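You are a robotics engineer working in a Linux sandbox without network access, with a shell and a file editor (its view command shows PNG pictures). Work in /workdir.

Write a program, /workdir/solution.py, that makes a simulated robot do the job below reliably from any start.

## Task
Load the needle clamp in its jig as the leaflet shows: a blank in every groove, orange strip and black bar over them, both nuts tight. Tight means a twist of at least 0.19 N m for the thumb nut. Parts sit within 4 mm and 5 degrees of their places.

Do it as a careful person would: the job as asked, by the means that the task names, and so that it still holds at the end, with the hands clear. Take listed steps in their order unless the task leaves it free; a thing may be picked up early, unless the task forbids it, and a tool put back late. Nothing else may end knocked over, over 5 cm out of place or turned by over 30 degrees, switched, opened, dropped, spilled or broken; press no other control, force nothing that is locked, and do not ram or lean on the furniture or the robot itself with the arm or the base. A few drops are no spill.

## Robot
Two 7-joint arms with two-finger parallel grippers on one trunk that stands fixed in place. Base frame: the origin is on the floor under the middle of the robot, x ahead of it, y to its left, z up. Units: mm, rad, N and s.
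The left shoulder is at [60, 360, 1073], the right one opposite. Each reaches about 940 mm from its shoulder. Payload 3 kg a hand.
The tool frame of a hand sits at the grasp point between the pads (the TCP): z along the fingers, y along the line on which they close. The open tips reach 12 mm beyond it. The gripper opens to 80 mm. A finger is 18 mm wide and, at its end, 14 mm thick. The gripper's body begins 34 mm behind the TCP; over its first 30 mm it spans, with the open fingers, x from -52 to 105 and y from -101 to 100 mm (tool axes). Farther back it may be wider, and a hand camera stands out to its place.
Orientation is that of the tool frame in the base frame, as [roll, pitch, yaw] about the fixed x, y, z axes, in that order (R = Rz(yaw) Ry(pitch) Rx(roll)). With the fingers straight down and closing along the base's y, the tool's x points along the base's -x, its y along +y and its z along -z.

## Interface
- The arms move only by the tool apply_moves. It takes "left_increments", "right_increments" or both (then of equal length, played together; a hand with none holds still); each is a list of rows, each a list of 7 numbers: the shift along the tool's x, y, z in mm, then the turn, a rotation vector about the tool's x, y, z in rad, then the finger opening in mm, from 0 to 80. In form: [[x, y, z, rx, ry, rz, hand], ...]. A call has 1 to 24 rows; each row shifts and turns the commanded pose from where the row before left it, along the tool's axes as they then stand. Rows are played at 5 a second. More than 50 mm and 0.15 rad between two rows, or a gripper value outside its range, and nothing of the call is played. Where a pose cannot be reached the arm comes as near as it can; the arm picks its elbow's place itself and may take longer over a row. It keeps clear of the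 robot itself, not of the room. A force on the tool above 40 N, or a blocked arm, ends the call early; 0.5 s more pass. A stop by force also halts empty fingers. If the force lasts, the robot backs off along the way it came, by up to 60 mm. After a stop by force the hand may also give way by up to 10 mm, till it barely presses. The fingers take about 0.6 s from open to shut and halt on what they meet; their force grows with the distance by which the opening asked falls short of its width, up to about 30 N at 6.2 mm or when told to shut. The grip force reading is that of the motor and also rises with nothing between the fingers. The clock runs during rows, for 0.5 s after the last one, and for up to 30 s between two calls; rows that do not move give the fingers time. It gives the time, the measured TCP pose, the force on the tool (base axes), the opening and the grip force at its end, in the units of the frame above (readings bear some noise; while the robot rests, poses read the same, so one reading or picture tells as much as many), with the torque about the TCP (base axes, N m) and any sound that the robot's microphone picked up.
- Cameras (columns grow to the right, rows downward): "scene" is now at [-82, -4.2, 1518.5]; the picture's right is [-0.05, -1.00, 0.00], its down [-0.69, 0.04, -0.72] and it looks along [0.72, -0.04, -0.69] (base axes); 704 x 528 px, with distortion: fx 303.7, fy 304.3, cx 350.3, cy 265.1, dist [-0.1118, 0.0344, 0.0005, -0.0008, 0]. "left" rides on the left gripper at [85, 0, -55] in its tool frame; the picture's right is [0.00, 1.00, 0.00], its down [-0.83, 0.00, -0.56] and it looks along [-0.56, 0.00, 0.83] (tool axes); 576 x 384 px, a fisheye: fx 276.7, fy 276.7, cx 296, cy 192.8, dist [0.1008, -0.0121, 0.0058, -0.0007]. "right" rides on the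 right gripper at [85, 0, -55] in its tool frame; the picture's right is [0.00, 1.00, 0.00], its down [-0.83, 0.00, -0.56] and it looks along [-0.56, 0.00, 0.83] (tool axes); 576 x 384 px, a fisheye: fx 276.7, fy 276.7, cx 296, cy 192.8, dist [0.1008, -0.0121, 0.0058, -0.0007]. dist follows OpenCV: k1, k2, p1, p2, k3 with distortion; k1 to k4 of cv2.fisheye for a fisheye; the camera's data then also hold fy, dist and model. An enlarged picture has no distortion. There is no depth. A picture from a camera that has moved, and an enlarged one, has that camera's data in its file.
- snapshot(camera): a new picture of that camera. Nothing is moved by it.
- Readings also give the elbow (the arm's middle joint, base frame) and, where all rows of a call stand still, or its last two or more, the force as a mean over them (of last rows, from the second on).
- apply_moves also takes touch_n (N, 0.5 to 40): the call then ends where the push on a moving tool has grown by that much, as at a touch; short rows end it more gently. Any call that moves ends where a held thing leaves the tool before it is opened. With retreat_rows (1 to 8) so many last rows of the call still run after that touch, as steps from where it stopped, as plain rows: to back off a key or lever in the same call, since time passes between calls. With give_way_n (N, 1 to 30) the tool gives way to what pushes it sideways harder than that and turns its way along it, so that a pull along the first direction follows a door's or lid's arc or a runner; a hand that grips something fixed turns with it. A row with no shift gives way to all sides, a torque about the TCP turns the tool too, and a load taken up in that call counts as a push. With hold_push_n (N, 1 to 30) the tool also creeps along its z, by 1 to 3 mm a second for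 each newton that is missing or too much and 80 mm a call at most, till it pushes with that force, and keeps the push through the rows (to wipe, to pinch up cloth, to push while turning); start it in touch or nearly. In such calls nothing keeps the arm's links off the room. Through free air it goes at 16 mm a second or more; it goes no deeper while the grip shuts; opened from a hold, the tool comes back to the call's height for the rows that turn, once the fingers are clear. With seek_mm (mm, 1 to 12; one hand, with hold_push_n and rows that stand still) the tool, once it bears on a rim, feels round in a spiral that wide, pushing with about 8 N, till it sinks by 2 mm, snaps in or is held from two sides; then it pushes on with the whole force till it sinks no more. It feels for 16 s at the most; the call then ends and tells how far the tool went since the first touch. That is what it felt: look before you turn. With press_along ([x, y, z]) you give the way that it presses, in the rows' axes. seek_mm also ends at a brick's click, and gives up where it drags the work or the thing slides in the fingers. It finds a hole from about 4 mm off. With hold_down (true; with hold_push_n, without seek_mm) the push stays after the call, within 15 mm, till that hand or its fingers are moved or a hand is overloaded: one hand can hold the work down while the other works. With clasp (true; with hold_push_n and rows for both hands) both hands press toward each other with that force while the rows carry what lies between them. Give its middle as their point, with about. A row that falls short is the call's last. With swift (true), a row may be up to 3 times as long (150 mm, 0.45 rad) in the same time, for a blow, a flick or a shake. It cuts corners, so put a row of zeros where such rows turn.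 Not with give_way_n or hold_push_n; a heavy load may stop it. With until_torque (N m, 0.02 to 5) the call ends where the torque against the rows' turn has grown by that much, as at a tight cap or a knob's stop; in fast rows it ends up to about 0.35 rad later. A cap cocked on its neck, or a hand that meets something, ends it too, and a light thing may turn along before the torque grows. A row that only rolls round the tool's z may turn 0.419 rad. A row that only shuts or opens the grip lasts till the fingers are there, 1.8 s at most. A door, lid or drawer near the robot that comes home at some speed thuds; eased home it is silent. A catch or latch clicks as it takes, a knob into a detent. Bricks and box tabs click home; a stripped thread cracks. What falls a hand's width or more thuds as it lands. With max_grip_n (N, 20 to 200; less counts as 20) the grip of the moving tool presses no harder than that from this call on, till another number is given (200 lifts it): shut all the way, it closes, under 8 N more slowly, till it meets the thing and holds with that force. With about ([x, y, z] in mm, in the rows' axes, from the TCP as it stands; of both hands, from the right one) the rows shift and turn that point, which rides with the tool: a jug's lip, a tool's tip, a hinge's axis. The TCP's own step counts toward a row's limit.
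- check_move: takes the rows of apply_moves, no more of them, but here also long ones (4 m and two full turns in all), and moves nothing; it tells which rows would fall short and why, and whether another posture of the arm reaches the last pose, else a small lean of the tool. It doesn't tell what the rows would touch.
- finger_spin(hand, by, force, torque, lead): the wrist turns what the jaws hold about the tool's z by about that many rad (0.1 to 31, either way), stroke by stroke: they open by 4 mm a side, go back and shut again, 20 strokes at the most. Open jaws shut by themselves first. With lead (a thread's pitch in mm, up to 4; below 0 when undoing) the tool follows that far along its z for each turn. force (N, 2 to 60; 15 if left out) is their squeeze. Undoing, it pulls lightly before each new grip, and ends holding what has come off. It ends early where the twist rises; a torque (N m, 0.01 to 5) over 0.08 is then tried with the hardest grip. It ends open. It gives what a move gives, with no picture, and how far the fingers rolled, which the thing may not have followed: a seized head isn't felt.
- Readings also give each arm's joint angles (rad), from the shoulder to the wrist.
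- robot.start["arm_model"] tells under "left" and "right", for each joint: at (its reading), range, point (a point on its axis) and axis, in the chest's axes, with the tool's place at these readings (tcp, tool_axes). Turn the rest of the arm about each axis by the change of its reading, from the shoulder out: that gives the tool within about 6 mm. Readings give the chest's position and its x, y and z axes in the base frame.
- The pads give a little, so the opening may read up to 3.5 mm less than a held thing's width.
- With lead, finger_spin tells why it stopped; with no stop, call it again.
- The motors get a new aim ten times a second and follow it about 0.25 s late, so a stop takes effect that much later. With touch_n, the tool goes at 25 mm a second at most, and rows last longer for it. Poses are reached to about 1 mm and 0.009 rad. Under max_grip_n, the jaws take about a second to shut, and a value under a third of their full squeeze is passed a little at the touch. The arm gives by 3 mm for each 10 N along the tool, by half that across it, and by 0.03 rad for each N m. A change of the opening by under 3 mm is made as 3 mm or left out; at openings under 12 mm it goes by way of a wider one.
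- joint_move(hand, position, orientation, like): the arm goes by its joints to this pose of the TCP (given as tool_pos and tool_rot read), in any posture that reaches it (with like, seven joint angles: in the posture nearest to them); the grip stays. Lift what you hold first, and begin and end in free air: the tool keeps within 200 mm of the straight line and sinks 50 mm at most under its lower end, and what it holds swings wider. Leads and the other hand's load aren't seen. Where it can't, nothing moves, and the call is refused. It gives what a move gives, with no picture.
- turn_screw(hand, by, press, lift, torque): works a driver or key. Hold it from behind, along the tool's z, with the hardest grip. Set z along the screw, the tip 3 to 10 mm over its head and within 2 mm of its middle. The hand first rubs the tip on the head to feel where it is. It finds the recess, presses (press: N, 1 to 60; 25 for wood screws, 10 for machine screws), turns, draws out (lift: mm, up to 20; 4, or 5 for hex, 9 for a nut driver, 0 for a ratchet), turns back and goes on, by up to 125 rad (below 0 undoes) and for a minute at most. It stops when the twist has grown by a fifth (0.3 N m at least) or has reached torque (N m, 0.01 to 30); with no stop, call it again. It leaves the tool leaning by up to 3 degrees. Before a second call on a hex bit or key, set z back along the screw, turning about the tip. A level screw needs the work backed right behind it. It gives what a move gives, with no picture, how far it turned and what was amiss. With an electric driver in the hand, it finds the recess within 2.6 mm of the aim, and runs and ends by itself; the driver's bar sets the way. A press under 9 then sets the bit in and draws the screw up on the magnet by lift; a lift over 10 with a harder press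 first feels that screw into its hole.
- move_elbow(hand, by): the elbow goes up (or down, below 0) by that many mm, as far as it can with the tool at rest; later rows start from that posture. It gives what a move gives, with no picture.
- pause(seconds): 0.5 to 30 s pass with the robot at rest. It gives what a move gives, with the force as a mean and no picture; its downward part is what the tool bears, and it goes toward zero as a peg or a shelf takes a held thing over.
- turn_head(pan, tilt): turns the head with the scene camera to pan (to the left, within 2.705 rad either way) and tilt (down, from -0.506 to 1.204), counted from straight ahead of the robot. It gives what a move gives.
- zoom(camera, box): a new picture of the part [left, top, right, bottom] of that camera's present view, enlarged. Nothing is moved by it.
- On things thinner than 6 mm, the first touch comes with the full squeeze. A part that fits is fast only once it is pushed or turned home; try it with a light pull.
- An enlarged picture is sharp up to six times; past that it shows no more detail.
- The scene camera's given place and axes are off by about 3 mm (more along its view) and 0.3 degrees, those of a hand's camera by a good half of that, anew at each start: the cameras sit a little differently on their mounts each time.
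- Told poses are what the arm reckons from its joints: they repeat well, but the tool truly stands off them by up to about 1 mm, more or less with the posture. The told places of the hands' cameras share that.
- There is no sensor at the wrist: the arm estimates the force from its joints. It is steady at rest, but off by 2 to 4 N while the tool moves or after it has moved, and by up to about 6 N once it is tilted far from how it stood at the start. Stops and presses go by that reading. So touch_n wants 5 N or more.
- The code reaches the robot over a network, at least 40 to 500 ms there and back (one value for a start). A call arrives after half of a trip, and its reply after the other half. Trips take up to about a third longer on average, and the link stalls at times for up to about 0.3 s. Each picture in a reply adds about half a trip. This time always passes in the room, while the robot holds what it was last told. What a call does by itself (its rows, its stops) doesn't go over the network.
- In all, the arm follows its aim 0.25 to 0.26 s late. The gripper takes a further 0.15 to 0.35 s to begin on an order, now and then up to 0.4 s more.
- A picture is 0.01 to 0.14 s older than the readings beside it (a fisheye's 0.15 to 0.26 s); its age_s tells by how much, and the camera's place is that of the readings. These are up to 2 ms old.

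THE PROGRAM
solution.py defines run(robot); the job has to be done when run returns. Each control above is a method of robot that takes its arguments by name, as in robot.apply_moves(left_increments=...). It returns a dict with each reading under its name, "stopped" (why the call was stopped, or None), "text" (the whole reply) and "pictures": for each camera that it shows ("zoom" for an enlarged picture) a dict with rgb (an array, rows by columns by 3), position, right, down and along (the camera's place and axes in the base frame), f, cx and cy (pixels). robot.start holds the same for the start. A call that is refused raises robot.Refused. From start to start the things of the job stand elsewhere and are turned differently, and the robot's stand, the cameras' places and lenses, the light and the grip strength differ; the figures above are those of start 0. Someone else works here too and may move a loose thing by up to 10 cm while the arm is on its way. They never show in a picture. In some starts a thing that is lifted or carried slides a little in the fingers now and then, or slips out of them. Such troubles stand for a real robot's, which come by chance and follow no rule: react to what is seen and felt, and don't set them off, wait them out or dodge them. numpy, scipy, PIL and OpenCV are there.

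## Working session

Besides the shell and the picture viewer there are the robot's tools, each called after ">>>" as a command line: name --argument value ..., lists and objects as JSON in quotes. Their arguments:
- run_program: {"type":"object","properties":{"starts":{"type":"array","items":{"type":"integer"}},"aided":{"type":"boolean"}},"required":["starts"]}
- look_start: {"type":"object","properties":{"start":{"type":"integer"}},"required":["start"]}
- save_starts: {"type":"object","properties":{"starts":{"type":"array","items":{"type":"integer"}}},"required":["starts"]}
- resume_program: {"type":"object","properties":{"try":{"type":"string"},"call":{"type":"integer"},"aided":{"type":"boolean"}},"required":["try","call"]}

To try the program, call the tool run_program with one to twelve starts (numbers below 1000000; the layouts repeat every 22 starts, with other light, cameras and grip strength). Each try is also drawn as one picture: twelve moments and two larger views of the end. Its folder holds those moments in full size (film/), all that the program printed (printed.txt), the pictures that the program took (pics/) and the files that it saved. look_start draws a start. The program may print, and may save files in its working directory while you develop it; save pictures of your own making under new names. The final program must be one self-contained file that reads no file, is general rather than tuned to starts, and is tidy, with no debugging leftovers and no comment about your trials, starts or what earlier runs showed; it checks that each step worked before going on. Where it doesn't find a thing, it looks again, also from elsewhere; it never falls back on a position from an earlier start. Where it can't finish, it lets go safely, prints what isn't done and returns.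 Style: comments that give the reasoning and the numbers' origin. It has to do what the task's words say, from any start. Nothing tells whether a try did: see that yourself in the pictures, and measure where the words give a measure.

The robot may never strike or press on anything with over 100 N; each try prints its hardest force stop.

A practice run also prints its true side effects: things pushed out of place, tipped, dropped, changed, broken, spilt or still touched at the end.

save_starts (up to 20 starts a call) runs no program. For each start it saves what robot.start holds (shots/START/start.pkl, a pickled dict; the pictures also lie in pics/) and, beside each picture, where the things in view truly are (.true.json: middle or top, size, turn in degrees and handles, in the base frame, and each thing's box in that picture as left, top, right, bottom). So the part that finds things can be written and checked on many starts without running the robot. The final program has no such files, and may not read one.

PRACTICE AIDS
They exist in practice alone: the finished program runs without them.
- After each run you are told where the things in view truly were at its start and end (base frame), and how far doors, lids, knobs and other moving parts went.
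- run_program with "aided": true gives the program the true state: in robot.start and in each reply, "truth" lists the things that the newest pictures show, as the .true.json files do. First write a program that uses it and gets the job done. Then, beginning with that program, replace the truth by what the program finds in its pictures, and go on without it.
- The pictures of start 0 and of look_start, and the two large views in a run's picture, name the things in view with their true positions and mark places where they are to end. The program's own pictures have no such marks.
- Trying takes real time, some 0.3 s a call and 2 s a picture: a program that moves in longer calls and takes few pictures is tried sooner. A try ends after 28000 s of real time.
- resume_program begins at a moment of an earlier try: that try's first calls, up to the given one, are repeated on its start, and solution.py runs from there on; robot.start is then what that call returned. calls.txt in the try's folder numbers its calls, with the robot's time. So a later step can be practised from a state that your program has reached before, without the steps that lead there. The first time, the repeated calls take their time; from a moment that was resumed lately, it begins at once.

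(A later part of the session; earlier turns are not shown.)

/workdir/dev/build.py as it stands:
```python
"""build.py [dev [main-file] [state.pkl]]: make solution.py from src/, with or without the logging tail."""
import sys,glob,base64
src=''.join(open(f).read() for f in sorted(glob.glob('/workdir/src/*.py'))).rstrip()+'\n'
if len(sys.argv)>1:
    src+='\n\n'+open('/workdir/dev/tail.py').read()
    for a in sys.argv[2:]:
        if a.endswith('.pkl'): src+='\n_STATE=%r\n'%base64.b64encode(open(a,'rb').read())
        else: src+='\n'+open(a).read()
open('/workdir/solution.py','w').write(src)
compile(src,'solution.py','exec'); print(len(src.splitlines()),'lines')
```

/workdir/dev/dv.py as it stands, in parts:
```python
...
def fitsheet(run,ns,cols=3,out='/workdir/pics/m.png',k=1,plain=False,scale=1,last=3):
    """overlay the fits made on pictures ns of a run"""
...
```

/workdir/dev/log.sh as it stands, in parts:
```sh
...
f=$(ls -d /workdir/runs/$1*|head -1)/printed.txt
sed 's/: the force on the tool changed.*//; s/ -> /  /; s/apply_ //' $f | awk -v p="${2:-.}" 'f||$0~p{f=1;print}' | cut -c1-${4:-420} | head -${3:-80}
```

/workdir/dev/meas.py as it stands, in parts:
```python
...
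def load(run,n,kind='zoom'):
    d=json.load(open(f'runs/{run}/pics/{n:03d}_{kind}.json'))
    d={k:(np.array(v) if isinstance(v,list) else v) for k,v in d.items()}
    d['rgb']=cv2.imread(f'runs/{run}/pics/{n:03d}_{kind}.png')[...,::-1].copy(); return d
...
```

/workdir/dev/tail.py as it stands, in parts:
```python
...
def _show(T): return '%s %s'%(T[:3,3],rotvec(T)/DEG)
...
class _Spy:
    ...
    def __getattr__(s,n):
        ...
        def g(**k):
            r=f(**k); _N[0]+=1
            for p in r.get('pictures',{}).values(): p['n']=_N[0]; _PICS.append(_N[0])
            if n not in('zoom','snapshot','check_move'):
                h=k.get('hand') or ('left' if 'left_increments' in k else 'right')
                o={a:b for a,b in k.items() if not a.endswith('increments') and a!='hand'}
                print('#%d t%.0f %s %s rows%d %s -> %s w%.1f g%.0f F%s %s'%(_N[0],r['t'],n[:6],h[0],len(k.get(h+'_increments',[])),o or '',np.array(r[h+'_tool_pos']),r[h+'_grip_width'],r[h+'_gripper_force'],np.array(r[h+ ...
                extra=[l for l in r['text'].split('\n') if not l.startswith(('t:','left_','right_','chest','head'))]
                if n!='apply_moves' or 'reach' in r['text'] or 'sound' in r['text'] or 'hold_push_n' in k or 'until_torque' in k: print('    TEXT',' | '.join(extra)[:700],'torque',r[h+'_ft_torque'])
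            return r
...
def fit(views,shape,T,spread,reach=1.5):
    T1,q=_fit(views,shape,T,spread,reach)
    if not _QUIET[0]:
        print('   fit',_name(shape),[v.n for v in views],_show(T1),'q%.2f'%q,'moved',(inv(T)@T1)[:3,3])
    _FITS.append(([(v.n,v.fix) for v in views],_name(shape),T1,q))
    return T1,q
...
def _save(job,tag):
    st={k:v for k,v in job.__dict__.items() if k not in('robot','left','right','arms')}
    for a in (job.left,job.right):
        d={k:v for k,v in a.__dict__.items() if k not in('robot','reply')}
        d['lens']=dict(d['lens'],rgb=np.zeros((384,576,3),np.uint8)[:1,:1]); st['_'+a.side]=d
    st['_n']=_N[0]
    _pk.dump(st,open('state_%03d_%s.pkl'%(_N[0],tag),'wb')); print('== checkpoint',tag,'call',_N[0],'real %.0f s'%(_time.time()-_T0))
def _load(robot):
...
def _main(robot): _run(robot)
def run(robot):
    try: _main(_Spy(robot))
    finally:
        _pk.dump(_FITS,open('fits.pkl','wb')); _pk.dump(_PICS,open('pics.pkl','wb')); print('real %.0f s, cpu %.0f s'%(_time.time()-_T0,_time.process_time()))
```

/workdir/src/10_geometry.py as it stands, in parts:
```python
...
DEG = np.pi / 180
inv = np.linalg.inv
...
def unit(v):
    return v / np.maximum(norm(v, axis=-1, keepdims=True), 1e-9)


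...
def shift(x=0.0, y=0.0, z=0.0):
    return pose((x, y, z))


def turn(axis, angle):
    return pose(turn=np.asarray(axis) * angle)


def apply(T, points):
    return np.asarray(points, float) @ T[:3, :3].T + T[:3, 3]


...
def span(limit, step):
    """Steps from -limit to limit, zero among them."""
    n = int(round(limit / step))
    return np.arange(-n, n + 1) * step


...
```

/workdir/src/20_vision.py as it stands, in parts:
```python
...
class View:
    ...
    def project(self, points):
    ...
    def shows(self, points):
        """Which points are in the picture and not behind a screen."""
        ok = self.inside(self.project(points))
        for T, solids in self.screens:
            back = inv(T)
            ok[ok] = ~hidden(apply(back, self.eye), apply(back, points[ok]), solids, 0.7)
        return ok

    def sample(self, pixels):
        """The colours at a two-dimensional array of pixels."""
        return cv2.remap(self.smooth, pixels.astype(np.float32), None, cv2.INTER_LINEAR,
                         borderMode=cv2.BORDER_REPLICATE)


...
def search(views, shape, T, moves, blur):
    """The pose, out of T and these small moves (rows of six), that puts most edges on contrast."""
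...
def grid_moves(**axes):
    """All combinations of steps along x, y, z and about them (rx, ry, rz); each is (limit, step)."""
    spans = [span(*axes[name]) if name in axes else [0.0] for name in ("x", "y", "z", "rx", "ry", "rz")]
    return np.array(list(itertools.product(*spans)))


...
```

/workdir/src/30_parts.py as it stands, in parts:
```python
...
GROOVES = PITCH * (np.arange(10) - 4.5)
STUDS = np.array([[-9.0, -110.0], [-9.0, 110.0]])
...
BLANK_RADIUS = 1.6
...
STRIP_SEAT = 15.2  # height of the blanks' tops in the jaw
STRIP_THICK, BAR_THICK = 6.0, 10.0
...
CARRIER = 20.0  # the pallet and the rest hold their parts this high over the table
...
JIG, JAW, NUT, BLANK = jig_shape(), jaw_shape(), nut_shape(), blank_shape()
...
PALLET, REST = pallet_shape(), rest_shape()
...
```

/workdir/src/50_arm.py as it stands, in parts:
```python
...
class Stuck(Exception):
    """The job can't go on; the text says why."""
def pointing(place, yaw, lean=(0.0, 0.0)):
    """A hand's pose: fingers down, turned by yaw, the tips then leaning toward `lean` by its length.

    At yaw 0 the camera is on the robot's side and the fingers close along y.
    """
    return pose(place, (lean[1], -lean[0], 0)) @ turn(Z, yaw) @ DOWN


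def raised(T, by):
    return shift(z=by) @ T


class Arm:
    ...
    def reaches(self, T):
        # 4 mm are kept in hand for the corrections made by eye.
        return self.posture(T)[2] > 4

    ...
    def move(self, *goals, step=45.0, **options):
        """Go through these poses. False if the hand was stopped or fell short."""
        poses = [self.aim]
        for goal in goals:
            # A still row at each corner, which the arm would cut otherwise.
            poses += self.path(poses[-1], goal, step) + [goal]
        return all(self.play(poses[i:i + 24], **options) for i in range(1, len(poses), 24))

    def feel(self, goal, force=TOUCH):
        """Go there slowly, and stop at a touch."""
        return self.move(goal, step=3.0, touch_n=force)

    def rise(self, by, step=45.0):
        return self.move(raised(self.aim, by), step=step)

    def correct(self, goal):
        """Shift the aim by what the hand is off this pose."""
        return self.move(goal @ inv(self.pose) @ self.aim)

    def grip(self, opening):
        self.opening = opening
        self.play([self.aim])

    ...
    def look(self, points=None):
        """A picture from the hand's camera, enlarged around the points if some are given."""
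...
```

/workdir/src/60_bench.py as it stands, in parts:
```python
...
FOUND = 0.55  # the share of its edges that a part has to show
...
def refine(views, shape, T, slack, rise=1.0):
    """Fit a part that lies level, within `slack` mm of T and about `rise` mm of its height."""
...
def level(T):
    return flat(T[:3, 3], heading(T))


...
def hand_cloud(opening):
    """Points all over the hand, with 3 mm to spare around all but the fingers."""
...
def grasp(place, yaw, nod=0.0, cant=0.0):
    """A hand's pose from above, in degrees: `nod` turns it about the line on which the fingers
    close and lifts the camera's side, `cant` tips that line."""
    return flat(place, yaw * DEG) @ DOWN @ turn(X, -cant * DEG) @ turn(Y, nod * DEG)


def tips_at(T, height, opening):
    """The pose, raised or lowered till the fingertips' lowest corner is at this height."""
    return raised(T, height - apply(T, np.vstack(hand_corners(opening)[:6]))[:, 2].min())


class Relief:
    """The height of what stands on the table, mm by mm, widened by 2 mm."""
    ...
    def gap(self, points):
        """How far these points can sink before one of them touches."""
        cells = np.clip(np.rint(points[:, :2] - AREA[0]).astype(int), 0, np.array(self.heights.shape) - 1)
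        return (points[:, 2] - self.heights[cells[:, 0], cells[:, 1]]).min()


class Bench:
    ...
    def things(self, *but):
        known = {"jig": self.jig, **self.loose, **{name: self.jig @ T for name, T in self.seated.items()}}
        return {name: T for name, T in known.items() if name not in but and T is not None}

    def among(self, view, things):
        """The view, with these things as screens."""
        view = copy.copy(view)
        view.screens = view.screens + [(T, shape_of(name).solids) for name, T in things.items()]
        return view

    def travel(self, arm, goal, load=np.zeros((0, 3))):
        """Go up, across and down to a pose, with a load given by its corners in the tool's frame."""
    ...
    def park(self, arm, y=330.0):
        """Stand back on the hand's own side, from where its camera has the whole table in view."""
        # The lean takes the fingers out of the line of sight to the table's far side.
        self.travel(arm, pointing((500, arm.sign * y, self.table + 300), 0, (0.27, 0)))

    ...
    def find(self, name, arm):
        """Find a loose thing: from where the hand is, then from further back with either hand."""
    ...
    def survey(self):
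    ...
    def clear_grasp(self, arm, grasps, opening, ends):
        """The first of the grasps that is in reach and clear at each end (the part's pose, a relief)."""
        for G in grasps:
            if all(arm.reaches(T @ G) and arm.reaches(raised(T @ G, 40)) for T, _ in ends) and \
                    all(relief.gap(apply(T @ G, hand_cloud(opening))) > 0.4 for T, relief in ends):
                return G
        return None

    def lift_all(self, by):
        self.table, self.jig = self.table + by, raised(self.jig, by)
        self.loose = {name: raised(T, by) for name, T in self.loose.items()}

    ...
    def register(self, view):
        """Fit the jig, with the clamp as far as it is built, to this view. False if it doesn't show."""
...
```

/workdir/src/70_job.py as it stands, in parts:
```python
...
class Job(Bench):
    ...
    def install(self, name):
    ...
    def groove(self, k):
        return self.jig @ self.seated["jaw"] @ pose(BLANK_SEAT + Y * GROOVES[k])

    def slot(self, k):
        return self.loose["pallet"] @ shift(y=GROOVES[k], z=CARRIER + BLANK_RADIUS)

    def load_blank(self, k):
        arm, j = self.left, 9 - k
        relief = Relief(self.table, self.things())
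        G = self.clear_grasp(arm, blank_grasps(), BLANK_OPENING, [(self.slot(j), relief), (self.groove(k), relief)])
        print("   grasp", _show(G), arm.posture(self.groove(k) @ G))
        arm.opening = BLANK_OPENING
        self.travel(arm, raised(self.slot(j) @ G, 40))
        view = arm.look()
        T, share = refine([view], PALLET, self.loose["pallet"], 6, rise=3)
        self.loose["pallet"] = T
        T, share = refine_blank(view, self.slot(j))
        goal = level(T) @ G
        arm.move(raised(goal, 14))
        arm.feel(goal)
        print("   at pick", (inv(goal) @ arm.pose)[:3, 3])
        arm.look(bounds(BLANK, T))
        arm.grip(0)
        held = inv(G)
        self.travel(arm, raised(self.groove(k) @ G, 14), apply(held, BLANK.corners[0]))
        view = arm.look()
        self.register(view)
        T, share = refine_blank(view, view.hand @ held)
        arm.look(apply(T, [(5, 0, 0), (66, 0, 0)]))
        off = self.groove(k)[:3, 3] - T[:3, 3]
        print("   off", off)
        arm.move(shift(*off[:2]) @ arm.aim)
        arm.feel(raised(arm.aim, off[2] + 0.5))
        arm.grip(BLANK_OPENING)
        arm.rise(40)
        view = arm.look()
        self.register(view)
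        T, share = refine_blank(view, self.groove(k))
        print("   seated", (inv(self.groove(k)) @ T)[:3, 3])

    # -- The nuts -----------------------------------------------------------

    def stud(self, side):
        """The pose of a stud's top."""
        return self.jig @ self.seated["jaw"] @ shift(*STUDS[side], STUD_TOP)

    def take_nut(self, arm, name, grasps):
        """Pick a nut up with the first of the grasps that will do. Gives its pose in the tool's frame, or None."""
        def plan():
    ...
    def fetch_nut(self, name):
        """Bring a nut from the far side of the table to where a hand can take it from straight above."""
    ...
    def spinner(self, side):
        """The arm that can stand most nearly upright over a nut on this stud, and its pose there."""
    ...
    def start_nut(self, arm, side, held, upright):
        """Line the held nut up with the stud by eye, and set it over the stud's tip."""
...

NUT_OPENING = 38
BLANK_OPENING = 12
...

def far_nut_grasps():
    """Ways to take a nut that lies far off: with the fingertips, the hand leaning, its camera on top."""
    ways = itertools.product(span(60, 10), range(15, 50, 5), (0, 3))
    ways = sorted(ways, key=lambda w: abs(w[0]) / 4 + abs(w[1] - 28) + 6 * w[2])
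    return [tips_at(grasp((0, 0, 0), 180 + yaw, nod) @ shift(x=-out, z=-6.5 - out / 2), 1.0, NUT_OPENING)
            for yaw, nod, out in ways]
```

```bash
cd /workdir && python - <<'E'
s=open('src/70_job.py').read()
a=s.index('    def slot(self, k):'); b=s.index('    # -- The nuts')
s=s[:a]+'''    def slot(self, k):
        return self.loose["pallet"] @ shift(y=GROOVES[k], z=CARRIER + BLANK_RADIUS)

    def release_pose(self, k, held, relief):
        """Where the hand lets a blank go over groove k: as low as its neighbours allow. None if nowhere."""
        ways = []
        for cant in CANTS:
            goal = self.groove(k) @ turn(X, -cant * DEG) @ inv(held)
            drop = max(0.8, 0.5 - relief.gap(apply(goal, hand_cloud(RELEASE))))
            if drop < 12 and self.left.reaches(goal) and self.left.reaches(raised(goal, 40)):
                ways.append((drop + abs(cant) / 20, raised(goal, drop)))
        return min(ways, key=lambda way: way[0])[1] if ways else None

    def load_blank(self, k):
        arm = self.left
        if "pallet" not in self.loose:
            self.find("pallet", arm)
        j = self.stock[-1]

        def plan():
            relief = Relief(self.table, {**self.things(), **{f"blank s{i}": self.slot(i) for i in self.stock if i != j}})
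            for G, cant in blank_grasps():
                if self.clear_grasp(arm, [turn(X, -cant * DEG) @ G], BLANK_OPENING, [(self.slot(j), relief)]) is not None \\
                        and self.release_pose(k, inv(G), relief) is not None:
                    print("   grasp", _show(G), cant)
                    return G, cant
            raise Stuck("no grasp")

        G, cant = plan()
        arm.opening = BLANK_OPENING
        self.travel(arm, raised(self.slot(j) @ turn(X, -cant * DEG) @ G, 35))
        view = arm.look()
        T, share = refine([view], PALLET, self.loose["pallet"], 6, rise=3)
        if share < FOUND:
            self.find("pallet", arm)
            return self.load_blank(k)
        self.lift_all(T[2, 3] - self.loose["pallet"][2, 3])
        self.loose["pallet"] = level(T)
        print("   stock", np.array([ridge(view, T @ shift(y=y, z=CARRIER + BLANK_RADIUS), -30, 30) for y in GROOVES]))
        T, share = refine_blank(view, T @ shift(y=GROOVES[j], z=CARRIER + BLANK_RADIUS))
        G, cant = plan()
        goal = level(T) @ turn(X, -cant * DEG) @ G
        if not (arm.move(raised(goal, 14)) and arm.feel(goal)):
            print("   PICK STOPPED")
        print("   at pick", (inv(goal) @ arm.pose)[:3, 3])
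        arm.grip(0)
        self.stock.pop()
        held = inv(G)
        relief = Relief(self.table, {**self.things(), **{f"blank s{i}": self.slot(i) for i in self.stock}})
        goal = self.release_pose(k, held, relief)
        if not self.travel(arm, raised(goal, 25), apply(held, BLANK.corners[0])):
            arm.look()
            self.park(arm, 130)
            arm.look()
            raise Stuck("carry failed")
        view = arm.look()
        self.register(self.among(view, {"blank": view.hand @ held}))
        T, share = refine_blank(view, view.hand @ held, 10)
        print("   in hand", (inv(view.hand @ held) @ T)[:3, 3], "drop", (goal @ held)[2, 3] - self.groove(k)[2, 3])
        held = held @ shift(x=(inv(view.hand @ held) @ T)[0, 3])
        relief = Relief(self.table, {**self.things(), **{f"blank s{i}": self.slot(i) for i in self.stock}})
        goal = self.release_pose(k, held, relief)
        arm.correct(raised(goal, 12))
        arm.feel(goal @ inv(arm.pose) @ arm.aim)
        print("   at place", (arm.pose @ held)[:3, 3] - (goal @ held)[:3, 3])
        arm.grip(RELEASE)
        arm.rise(40)
        self.seated[f"blank {k}"] = inv(self.jig) @ self.groove(k)
        view = arm.look()
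        self.register(view)
        print("   grooves", np.array([ridge(view, self.groove(i), -42, 5) for i in range(10)]))
        T, share = refine_blank(view, self.groove(k))
        print("   seated", (inv(self.groove(k)) @ T)[:3, 3])

'''+s[b:]
a=s.index('NUT_OPENING = 38'); b=s.index('def far_nut_grasps')
s=s[:a].rstrip()+'''

    def screw_on(self, name, side):
        arm, upright = self.spinner(side)
        self.park(self.left if arm is self.right else self.right)
        held = self.take_nut(arm, name, [tips_at(grasp((0, 0, 0), 0), 3.5, NUT_OPENING)])
        if held is None or not self.start_nut(arm, side, held, upright):
            raise Stuck("nut")
        for _ in range(6):
            arm.reply = self.robot.finger_spin(hand=arm.side, by=31, lead=1.0, torque=0.3)
            arm.aim, arm.opening = arm.pose, round(arm.width)
            if arm.reply["stopped"]:
                break
        self.seated[name] = self.seated["jaw"] @ shift(*STUDS[side], STRIP_SEAT + STRIP_THICK + BAR_THICK)
        arm.rise(40)


NUT_OPENING = 38
BLANK_OPENING = 10
RELEASE = 7
CANTS = (27, 24, 21, 18, 12, 6, 0)


def ridge(view, T, low, high):
    """By how much a blank at T outshines what lies on both sides of it, along this stretch of it."""
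    axis = apply(T, np.outer(np.arange(low, high), X))
    across = unit(np.cross(T[:3, 0], axis - view.eye))
    points = axis[:, None] + span(4.5, 0.5)[:, None] * across[:, None]
    seen = view.shows(points.reshape(-1, 3)).reshape(len(axis), -1).all(1)
    if seen.sum() < 10:
        return np.nan
    light = np.median(view.sample(view.project(points[seen])).mean(2), axis=0)
    return light[6:-6].max() / (max(light[:3].mean(), light[-3:].mean()) + 5) - 1


def refine_blank(view, T, slack=5):
    T = search([view], BLANK, T, grid_moves(x=(slack, 0.5), y=(1, 0.5)), 0.3)
    return fit([view], BLANK, T, [2, 0.7, 0.3, 0, 0.003, 0.01], 0.8)


def blank_grasps():
    ways = itertools.product((-4, 0, 3, -8), (14, 17, 20), (27, 25, 23), (4.5, 3.5))
    ways = sorted(ways, key=lambda w: abs(w[0] + 4) / 4 + w[1] / 2 - w[2] / 2 - 3 * w[3])
    return [(tips_at(grasp((along, 0, 0), 0, -nod), -depth, 0), cant) for along, nod, cant, depth in ways]


'''+s[b:].rstrip()+'''


def run(robot):
    job = Job(robot)
    job.stock = list(range(10))
    job.survey()
    job.install("jaw")
    job.park(job.right)
    for k in range(10):
        job.load_blank(k)
    job.park(job.left)
    job.install("strip")
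    job.install("bar")
    for name in ("nut 0", "nut 1"):
        if name not in job.loose:
            job.find(name, job.right)
        job.fetch_nut(name)
    for side in (0, 1):
        job.screw_on(f"nut {side}", side)
    job.park(job.left)
    job.park(job.right)
'''
open('src/70_job.py','w').write(s)
t=open('dev/tail.py').read()
t=t.replace("(r['stopped'] or '')[:230]))","(r['stopped'] or '')[:230]),'q',np.round(r[h+'_joint angles'],1))")
open('dev/tail.py','w').write(t)
E
cat > dev/m_bl.py <<'E'
def _main(robot):
    job=_load(robot); job.stock=list(range(10))
    job.park(job.right)
    for k in range(10): job.load_blank(k)
    r=robot.check_move(left_increments=[[0,0,-30,0,0,0,10],[-500,0,0,0,0,0,10]]); print({k:v for k,v in r.items() if k!='pictures'})
    job.travel(job.left,pointing((760,-60,900),0,(0.5,0)))
    job.left.look()
    job.left.look(np.array([(940,-150,760),(940,-60,830)]))
    _save(job,'blanks')
E
python dev/build.py dev dev/m_bl.py runs/012_start0/state_034_install_strip.pkl; sed -i 's/s\/: the force on the tool changed.\*\/\/;/s\/: the force on the tool changed.* q \/ q \/;/' dev/log.sh; cat dev/log.sh
```

```text
1371 lines
#!/bin/bash
# log.sh RUN [from-pattern] [lines]
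f=$(ls -d /workdir/runs/$1*|head -1)/printed.txt
sed 's/: the force on the tool changed.* q / q /; s/ -> /  /; s/apply_ //' $f | awk -v p="${2:-.}" 'f||$0~p{f=1;print}' | cut -c1-${4:-420} | head -${3:-80}
```

>>> resume_program --try "012_start0" --call 34

```text
start 0: the program ran to its end; ended at 228 s after 126 calls; force stops 0; side effects: none; picture: runs/015_start0/film.png
truly, at the start (base frame, mm): grooved clamp jaw middle [639.0, -316.0, 761.0], turned -78.0 degrees; needle blank middle [709.0, 307.0, 762.0], turned -90.0 degrees; needle blank middle [710.0, 289.0, 762.0], turned -90.0 degrees; needle blank middle [711.0, 271.0, 762.0], turned -90.0 degrees; needle blank middle [708.0, 253.0, 762.0], turned -90.0 degrees; needle blank middle [709.0, 235.0, 762.0], turned -90.0 degrees; needle blank middle [710.0, 217.0, 762.0], turned -90.0 degrees; needle blank middle [708.0, 199.0, 762.0], turned -90.0 degrees; needle blank middle [709.0, 181.0, 762.0], turned -90.0 degrees; needle blank middle [710.0, 163.0, 762.0], turned -90.0 degrees; needle blank middle [708.0, 145.0, 762.0], turned -90.0 degrees; pressure strip middle [748.0, -381.0, 763.0], turned -95.0 degrees; clamp bar middle [807.0, -386.0, 765.0], turned -95.0 degrees; thumb nut middle [877.0, -288.0, 746.0], turned -110.0 degrees; thumb nut middle [899.0, -339.0, 746.0], turned -83.0 degrees; blank pallet middle [709.0, 226.0, 752.0], turned -90.0 degrees
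truly, at the end (base frame, mm): grooved clamp jaw middle [816.0, -50.0, 771.0], turned -90.0 degrees; needle blank middle [776.0, -131.0, 764.0], turned -91.0 degrees; needle blank middle [777.0, -113.0, 764.0], turned -90.0 degrees; needle blank middle [776.0, -95.0, 764.0], turned -90.0 degrees; needle blank middle [776.0, -77.0, 764.0], turned -90.0 degrees; needle blank middle [778.0, -59.0, 764.0], turned -91.0 degrees; needle blank middle [777.0, -41.0, 764.0], turned -90.0 degrees; needle blank middle [776.0, -24.0, 764.0], turned -90.0 degrees; needle blank middle [776.0, -5.0, 764.0], turned -90.0 degrees; needle blank middle [776.0, 12.0, 764.0], turned -90.0 degrees; needle blank middle [776.0, 31.0, 764.0], turned -90.0 degrees; pressure strip middle [748.0, -381.0, 763.0], turned -95.0 degrees; clamp bar middle [807.0, -386.0, 765.0], turned -95.0 degrees; thumb nut middle [877.0, -288.0, 746.0], turned -110.0 degrees; thumb nut middle [899.0, -339.0, 746.0], turned -83.0 degrees; blank pallet middle [709.0, 226.0, 752.0], turned -90.0 degrees
 grasp [0.   0.   9.32] [  0. 166.   0.] 25
#145 t212 apply_ l rows9  -> [709.2 149.6 804.9] w9.0 g0 F[0.2 0.  0. ]  q [ 0.2  0.7  0.1  1.8  0.9  0.3 -0.5]
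   fit PALLET [146] [709.59 225.59 738.29] [-0.24 -0.02 -0.41] q0.90 moved [-0.39 -0.08  0.41]
   stock [ 1.38 -0.13 -0.12 -0.12 -0.14 -0.1  -0.06 -0.37   nan   nan]
   fit BLANK [146] [708.49 144.96 760.17] [-0.24 -0.03 -0.5 ] q0.86 moved [ 0.5  -0.23 -0.07]
   grasp [3.   0.   9.32] [  0. 166.   0.] 25
#147 t214 apply_ l rows2  -> [712.2 149.5 783.5] w9.0 g0 F[ 0.3 -1.1 -0.1]  q [ 0.2  0.8  0.1  1.8  0.9  0.3 -0.5]
#148 t216 apply_ l rows6 {'touch_n': 7.0} -> [712.5 149.5 769.3] w9.0 g0 F[ 0.  -1.3  2. ]  q [ 0.2  0.8  0.1  1.8  0.9  0.3 -0.5]
   at pick [-0.57 -0.33 -0.32]
#149 t216 apply_ l rows1  -> [712.5 149.4 769.4] w1.8 g30 F[ 0.6 -0.4  1.3]  q [ 0.2  0.8  0.1  1.8  0.9  0.3 -0.5]
#150 t219 apply_ l rows10  -> [780.9  33.1 801.6] w1.8 g30 F[-0.5  0.8 -0.7]  q [ 0.7  1.  -0.3  1.3  0.4  0.6  0.2]
   fit shape [151] [816.58 -50.75 748.24] [-0.02 -0.16 -0.32] q0.77 moved [ 0.24 -0.18 -0.05]
   fit BLANK [151] [776.41  31.75 792.18] [-6.14 -0.45 -0.41] q0.90 moved [-0.11  0.11  0.07]
   in hand [-0.61  0.11  0.07] drop 5.424409623308634
#152 t221 apply_ l rows2  -> [779.7  32.5 788.5] w1.8 g30 F[-0.4 -0.5  0. ]  q [ 0.7  1.1 -0.3  1.3  0.4  0.6  0.2]
#153 t222 apply_ l rows6 {'touch_n': 7.0} -> [780.3  32.7 775.7] w1.8 g30 F[0.  0.1 0.3]  q [ 0.6  1.1 -0.3  1.3  0.4  0.6  0.2]
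   at place [ 0.23 -0.18 -0.54]
#154 t224 apply_ l rows1  -> [780.4  33.2 776.3] w7.6 g0 F[-0.6  1.2  0.9]  q [ 0.6  1.1 -0.3  1.3  0.4  0.6  0.2]
#155 t225 apply_ l rows2  -> [780.6  32.4 816.1] w7.6 g0 F[-1.   0.  -1.1]  q [ 0.7  1.  -0.3  1.3  0.4  0.6  0.2]
   fit shape [156] [817.12 -50.62 748.71] [-0.01 -0.16 -0.26] q0.80 moved [0.04 0.14 0.47]
   grooves [0.86 1.12 1.2  1.23 1.54 2.   2.49 2.7  3.32 3.2 ]
   fit BLANK [156] [774.42  31.58 762.2 ] [-0.01 -0.17  0.19] q0.74 moved [ 0.   -0.19  0.03]
   seated [-2.    0.31  0.03]
{'stopped': None, 'text': 'left hand would fall short: row 2 (row 2: the arm is stretched; short by 415.0 mm and 0.0 rad; no clear posture reaches the last pose from here)', 'left hand would fall short': 'row 2 (row 2: the arm is stretched; short by 415.0 mm and 0.0 rad; no clear posture reaches the last pose from here)'}
#158 t228 apply_ l rows6  -> [760.4 -59.3 899.8] w7.6 g0 F[ 0.1  0.7 -0.8]  q [ 1.   1.  -0.6  1.3  0.3  0.5  0.5]
== checkpoint blanks call 160 real 236 s
real 236 s, cpu 15 s
```

```bash
cd /workdir && grep -E "stock|grooves|in hand|seated|grasp|touch_n|STOP|TEXT" runs/015_start0/printed.txt | cut -c1-200 | sed 's/apply_ //; s/{.touch_n.: 7.0}//' | awk '!/grasp/ || NR%2' | head -90; python - <<'E'
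exec(open('/workdir/dev/dv.py').read())
P=pickle.load(open('runs/015_start0/pics.pkl','rb'));print(P)
fitsheet('015',[P[0],P[1],P[2],P[-4],P[-3],P[-1]],2,last=1)
E
```

```text
   grasp [-4.    0.    9.32] [  0. 166.   0.] 27
   stock [-0.11  0.26  0.39  0.57  0.52  0.46  0.55  0.79  1.21  1.52]
   grasp [-4.    0.    9.32] [  0. 166.   0.] 27
#40 t65 l rows6  -> [704.3 312.3 769.8] w10.1 g0 F[-0.5 -0.7  1.8]  q [-0.   0.7  0.1  1.9  1.1  0.5 -0.9]
   in hand [ 0.46  0.11 -0.03] drop 2.963724029321611
#45 t73 l rows6  -> [ 772.1 -126.1  771.9] w1.8 g30 F[-1.3  0.2  3.7]  q [ 0.7  1.4 -0.2  0.7  0.6  0.6  0.3]
   grooves [ 2.97 -0.2  -0.23 -0.21 -0.27 -0.17 -0.31   nan   nan   nan]
   seated [ 0.47 -0.51 -0.03]
   grasp [-4.    0.    9.32] [  0. 166.   0.] 27
   stock [-0.28 -0.2   0.45  0.53  0.48  0.47  0.73  1.17  1.65 -0.13]
   grasp [-4.    0.    9.32] [  0. 166.   0.] 27
#52 t83 l rows6  -> [705.3 294.2 769.7] w9.0 g0 F[-0.8  0.3  0.9]  q [ 0.   0.7  0.1  1.9  1.   0.5 -0.8]
   in hand [ 0.45  0.12 -0.03] drop 2.4728531247136516
#57 t91 l rows6  -> [ 772.1 -108.   771.9] w1.8 g30 F[ 0.8 -0.2  3.2]  q [ 0.6  1.3 -0.1  0.9  0.6  0.6  0.3]
   grooves [ 2.35  3.13 -0.2  -0.26 -0.24 -0.23 -0.15 -0.35   nan   nan]
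   seated [ 0.16 -0.18 -0.01]
   grasp [-4.    0.    9.32] [  0. 166.   0.] 27
   stock [-0.23 -0.14  0.41  0.46  0.49  0.75  1.33  1.75 -0.14 -0.11]
   grasp [-4.    0.    9.32] [  0. 166.   0.] 27
#64 t101 l rows6  -> [707.9 275.9 769.7] w9.0 g0 F[ 0.4 -0.6  0.8]  q [ 0.   0.7  0.1  1.9  1.   0.4 -0.8]
   in hand [-0.84  0.15 -0.06] drop 2.1163353098233983
#69 t108 l rows5  -> [773.1 -90.1 771.7] w1.8 g30 F[ 0.  -1.7  2.1]  q [ 0.6  1.3 -0.1  1.   0.6  0.6  0.2]
   grooves [ 1.48  2.25  2.64 -0.24 -0.19 -0.22 -0.22 -0.15 -0.32   nan]
   seated [ 0.13 -0.16 -0.02]
   grasp [-4.    0.    9.32] [  0. 166.   0.] 27
   stock [-0.01  0.19  0.43  0.48  0.7   1.18  1.77 -0.15 -0.12 -0.23]
   grasp [-4.    0.    9.32] [  0. 166.   0.] 27
#76 t118 l rows6  -> [704.  258.2 769.7] w9.0 g0 F[-0.1  0.7  1.1]  q [ 0.   0.7  0.1  1.9  1.1  0.4 -0.8]
   in hand [ 0.32 -0.01 -0.06] drop 2.848581675278524
#81 t126 l rows6  -> [772.4 -72.3 772.3] w1.8 g30 F[-0.2 -1.6  3. ]  q [ 0.6  1.2 -0.2  1.   0.6  0.5  0.2]
   grooves [ 1.39  2.28  2.79  3.29 -0.22 -0.18 -0.31 -0.18 -0.16 -0.04]
   seated [0.18 0.39 0.01]
   grasp [-4.    0.    9.32] [  0. 166.   0.] 27
   stock [ 0.6   0.25  0.44  0.69  1.36  1.78 -0.1  -0.12 -0.1  -0.23]
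   grasp [-4.    0.    9.32] [  0. 166.   0.] 27
#88 t135 l rows6  -> [705.2 240.4 771.2] w9.0 g0 F[-0.8  0.3  1.8]  q [ 0.1  0.7  0.1  1.9  1.1  0.4 -0.8]
   in hand [-0.8  -0.1  -0.05] drop 4.4198564938977825
#93 t143 l rows6  -> [773.6 -53.7 773.2] w1.8 g30 F[-0.4  0.6  2.3] stopped in row 6 (left hand): the force on the tool changed by as much as was asked; the commanded pose now l
   grooves [ 1.24  1.6   1.97  2.47  2.81 -0.17 -0.23 -0.21 -0.27 -0.12]
   seated [-1.32 -0.42 -0.03]
   grasp [0.   0.   9.32] [  0. 166.   0.] 27
   stock [-0.04  0.36  0.73  1.14  1.75 -0.13 -0.13 -0.14 -0.15 -0.52]
   grasp [0.   0.   9.32] [  0. 166.   0.] 27
#100 t152 l rows6  -> [710.2 222.4 770. ] w9.0 g0 F[-0.9 -1.2  2.1]  q [ 0.1  0.8  0.1  1.8  1.   0.4 -0.7]
   in hand [ 0.08  0.08 -0.07] drop 2.5189847857445784
#105 t160 l rows5  -> [777.1 -36.4 772.7] w1.8 g30 F[ 0.5 -0.5  2.6]  q [ 0.6  1.2 -0.1  1.1  0.6  0.5  0.1]
   grooves [ 1.17  1.37  1.62  2.25  2.48  2.87 -0.19 -0.17 -0.24 -0.2 ]
   seated [-0.61 -0.08 -0.04]
   grasp [3.   0.   9.32] [  0. 166.   0.] 27
   stock [-0.35  0.67  1.12  1.65 -0.18 -0.11 -0.14 -0.18 -0.12 -0.21]
   grasp [3.   0.   9.32] [  0. 166.   0.] 27
#112 t168 l rows6  -> [711.6 203.9 768.6] w9.0 g0 F[0.  0.5 1.1]  q [ 0.1  0.8  0.2  1.8  1.   0.4 -0.7]
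   in hand [0.49 0.23 0.1 ] drop 5.6141348275166365
#117 t176 l rows6  -> [778.9 -21.2 776.9] w1.8 g30 F[ 0.3 -0.5  0.9]  q [ 0.7  1.2 -0.3  1.1  0.4  0.7  0.3]
   grooves [ 1.19  1.37  1.8   2.48  2.88  3.29  3.62 -0.26 -0.19 -0.17]
   seated [-1.25 -0.09  0.01]
   grasp [ 3.    0.   10.32] [  0. 166.   0.] 27
   stock [ 0.2   1.09  1.54 -0.13 -0.13 -0.12 -0.16 -0.1   0.01 -0.04]
   grasp [3.   0.   9.32] [  0. 166.   0.] 27
#124 t185 l rows6  -> [712.9 186.  768.9] w9.4 g0 F[-0.1 -0.5  1.5]  q [ 0.1  0.8  0.1  1.8  1.   0.4 -0.6]
   in hand [-0.22  0.19  0.05] drop 5.935915991859929
#129 t192 l rows5  -> [780.2  -1.7 776.1] w1.8 g30 F[-0.8 -0.3  1.8]  q [ 0.7  1.2 -0.3  1.1  0.4  0.6  0.3]
   grooves [ 1.08  1.21  1.34  1.84  2.33  2.8   3.21  3.24 -0.23 -0.24]
   seated [-1.27 -0.54  0.02]
   grasp [ 3.    0.   10.32] [  0. 166.   0.] 27
   stock [ 0.64  1.51 -0.14 -0.14 -0.13 -0.16 -0.12 -0.04 -0.34   nan]
   grasp [ 3.    0.   10.32] [  0. 166.   0.] 25
#136 t201 l rows6  -> [714.3 168.  771.2] w9.4 g0 F[ 0.1 -1.   2.4]  q [ 0.2  0.8  0.1  1.8  0.9  0.3 -0.6]
   in hand [-0.54  0.31  0.12] drop 5.170894546516365
#141 t207 l rows5  -> [780.2  15.8 775.6] w1.8 g30 F[0.4 0.5 0.8]  q [ 0.7  1.1 -0.3  1.2  0.4  0.6  0.3]
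   grooves [ 0.83  1.15  1.2   1.42  1.81  2.46  2.69  3.09  3.11 -0.2 ]
   seated [-1.18 -0.41 -0.  ]
   grasp [0.   0.   9.32] [  0. 166.   0.] 25
   stock [ 1.38 -0.13 -0.12 -0.12 -0.14 -0.1  -0.06 -0.37   nan   nan]
   grasp [3.   0.   9.32] [  0. 166.   0.] 25
#148 t216 l rows6  -> [712.5 149.5 769.3] w9.0 g0 F[ 0.  -1.3  2. ]  q [ 0.2  0.8  0.1  1.8  0.9  0.3 -0.5]
   in hand [-0.61  0.11  0.07] drop 5.424409623308634
#153 t222 l rows6  -> [780.3  32.7 775.7] w1.8 g30 F[0.  0.1 0.3]  q [ 0.6  1.1 -0.3  1.3  0.4  0.6  0.2]
   grooves [0.86 1.12 1.2  1.23 1.54 2.   2.49 2.7  3.32 3.2 ]
   seated [-2.    0.31  0.03]
[38, 43, 48, 50, 55, 60, 62, 67, 72, 74, 79, 84, 86, 91, 96, 98, 103, 108, 110, 115, 120, 122, 127, 132, 134, 139, 144, 146, 151, 156, 159, 160]
```

View /workdir/pics/m.png

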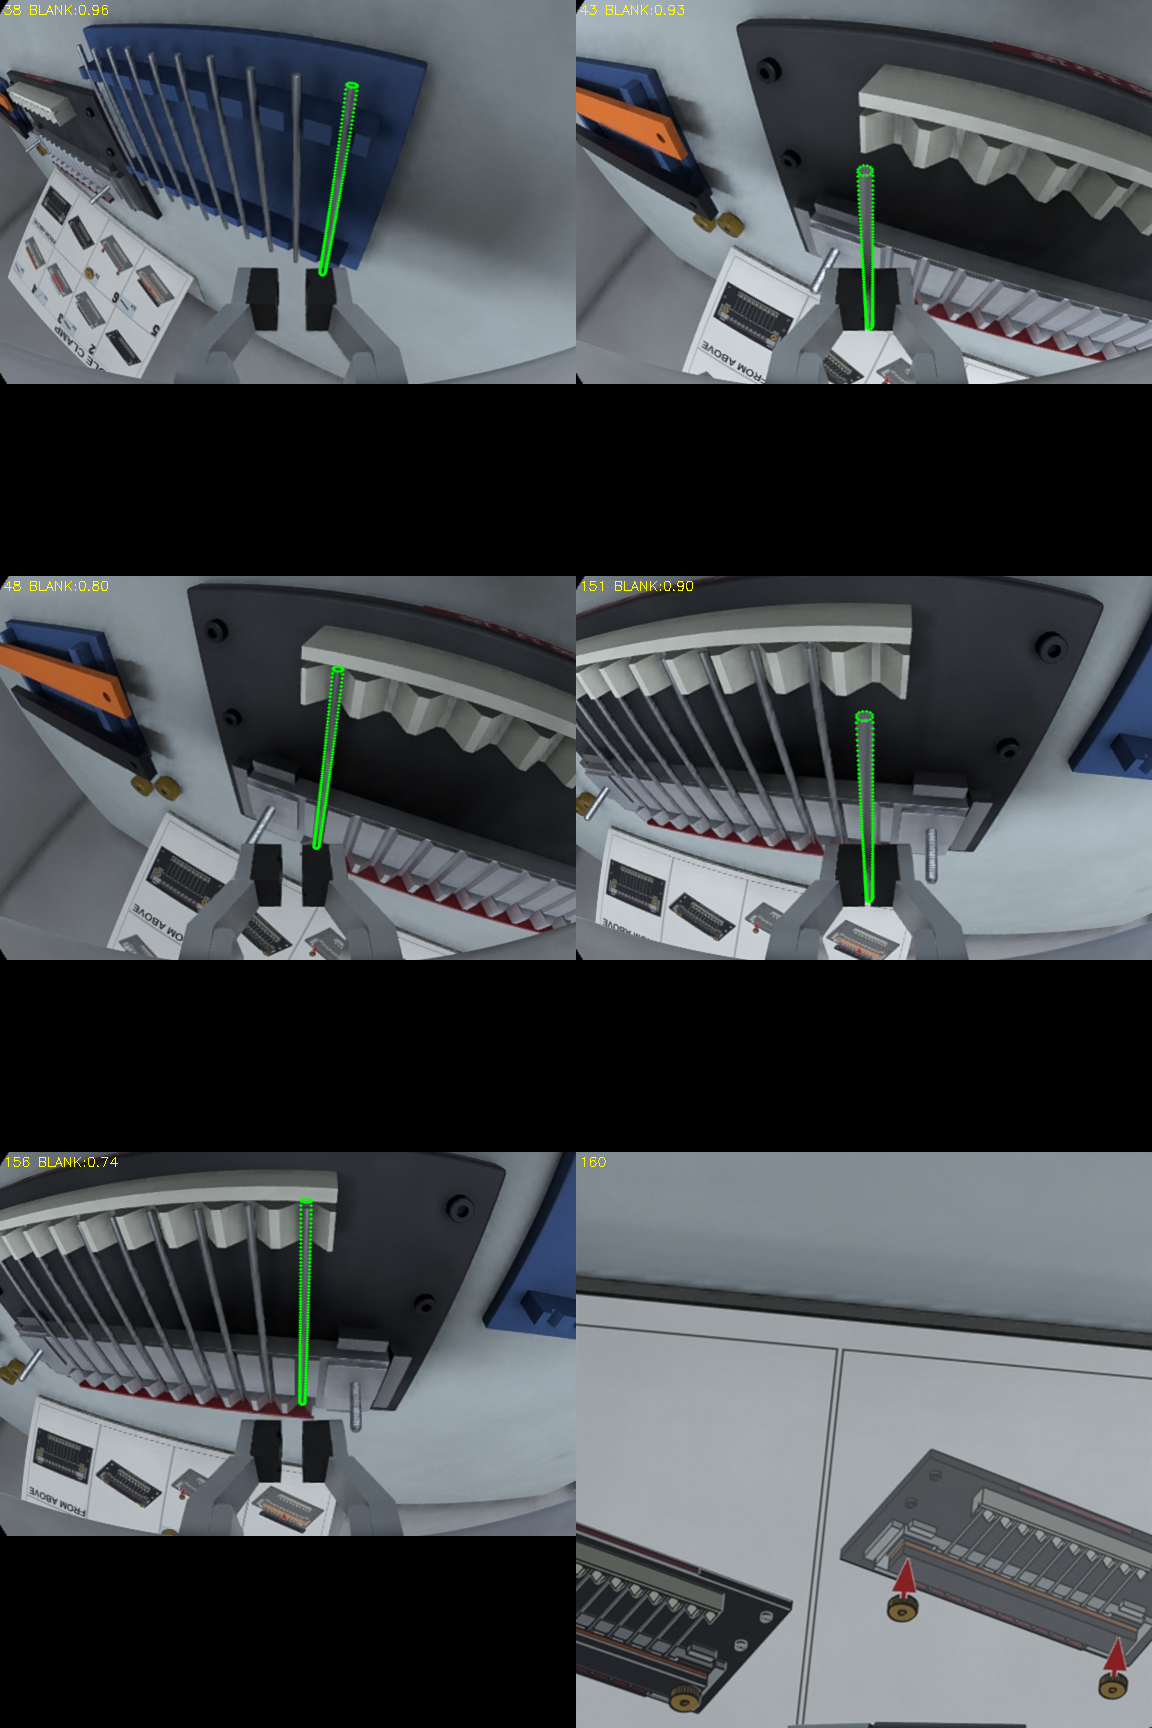

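```bash
cd /workdir && python dev/build.py dev
```

```text
1359 lines
```

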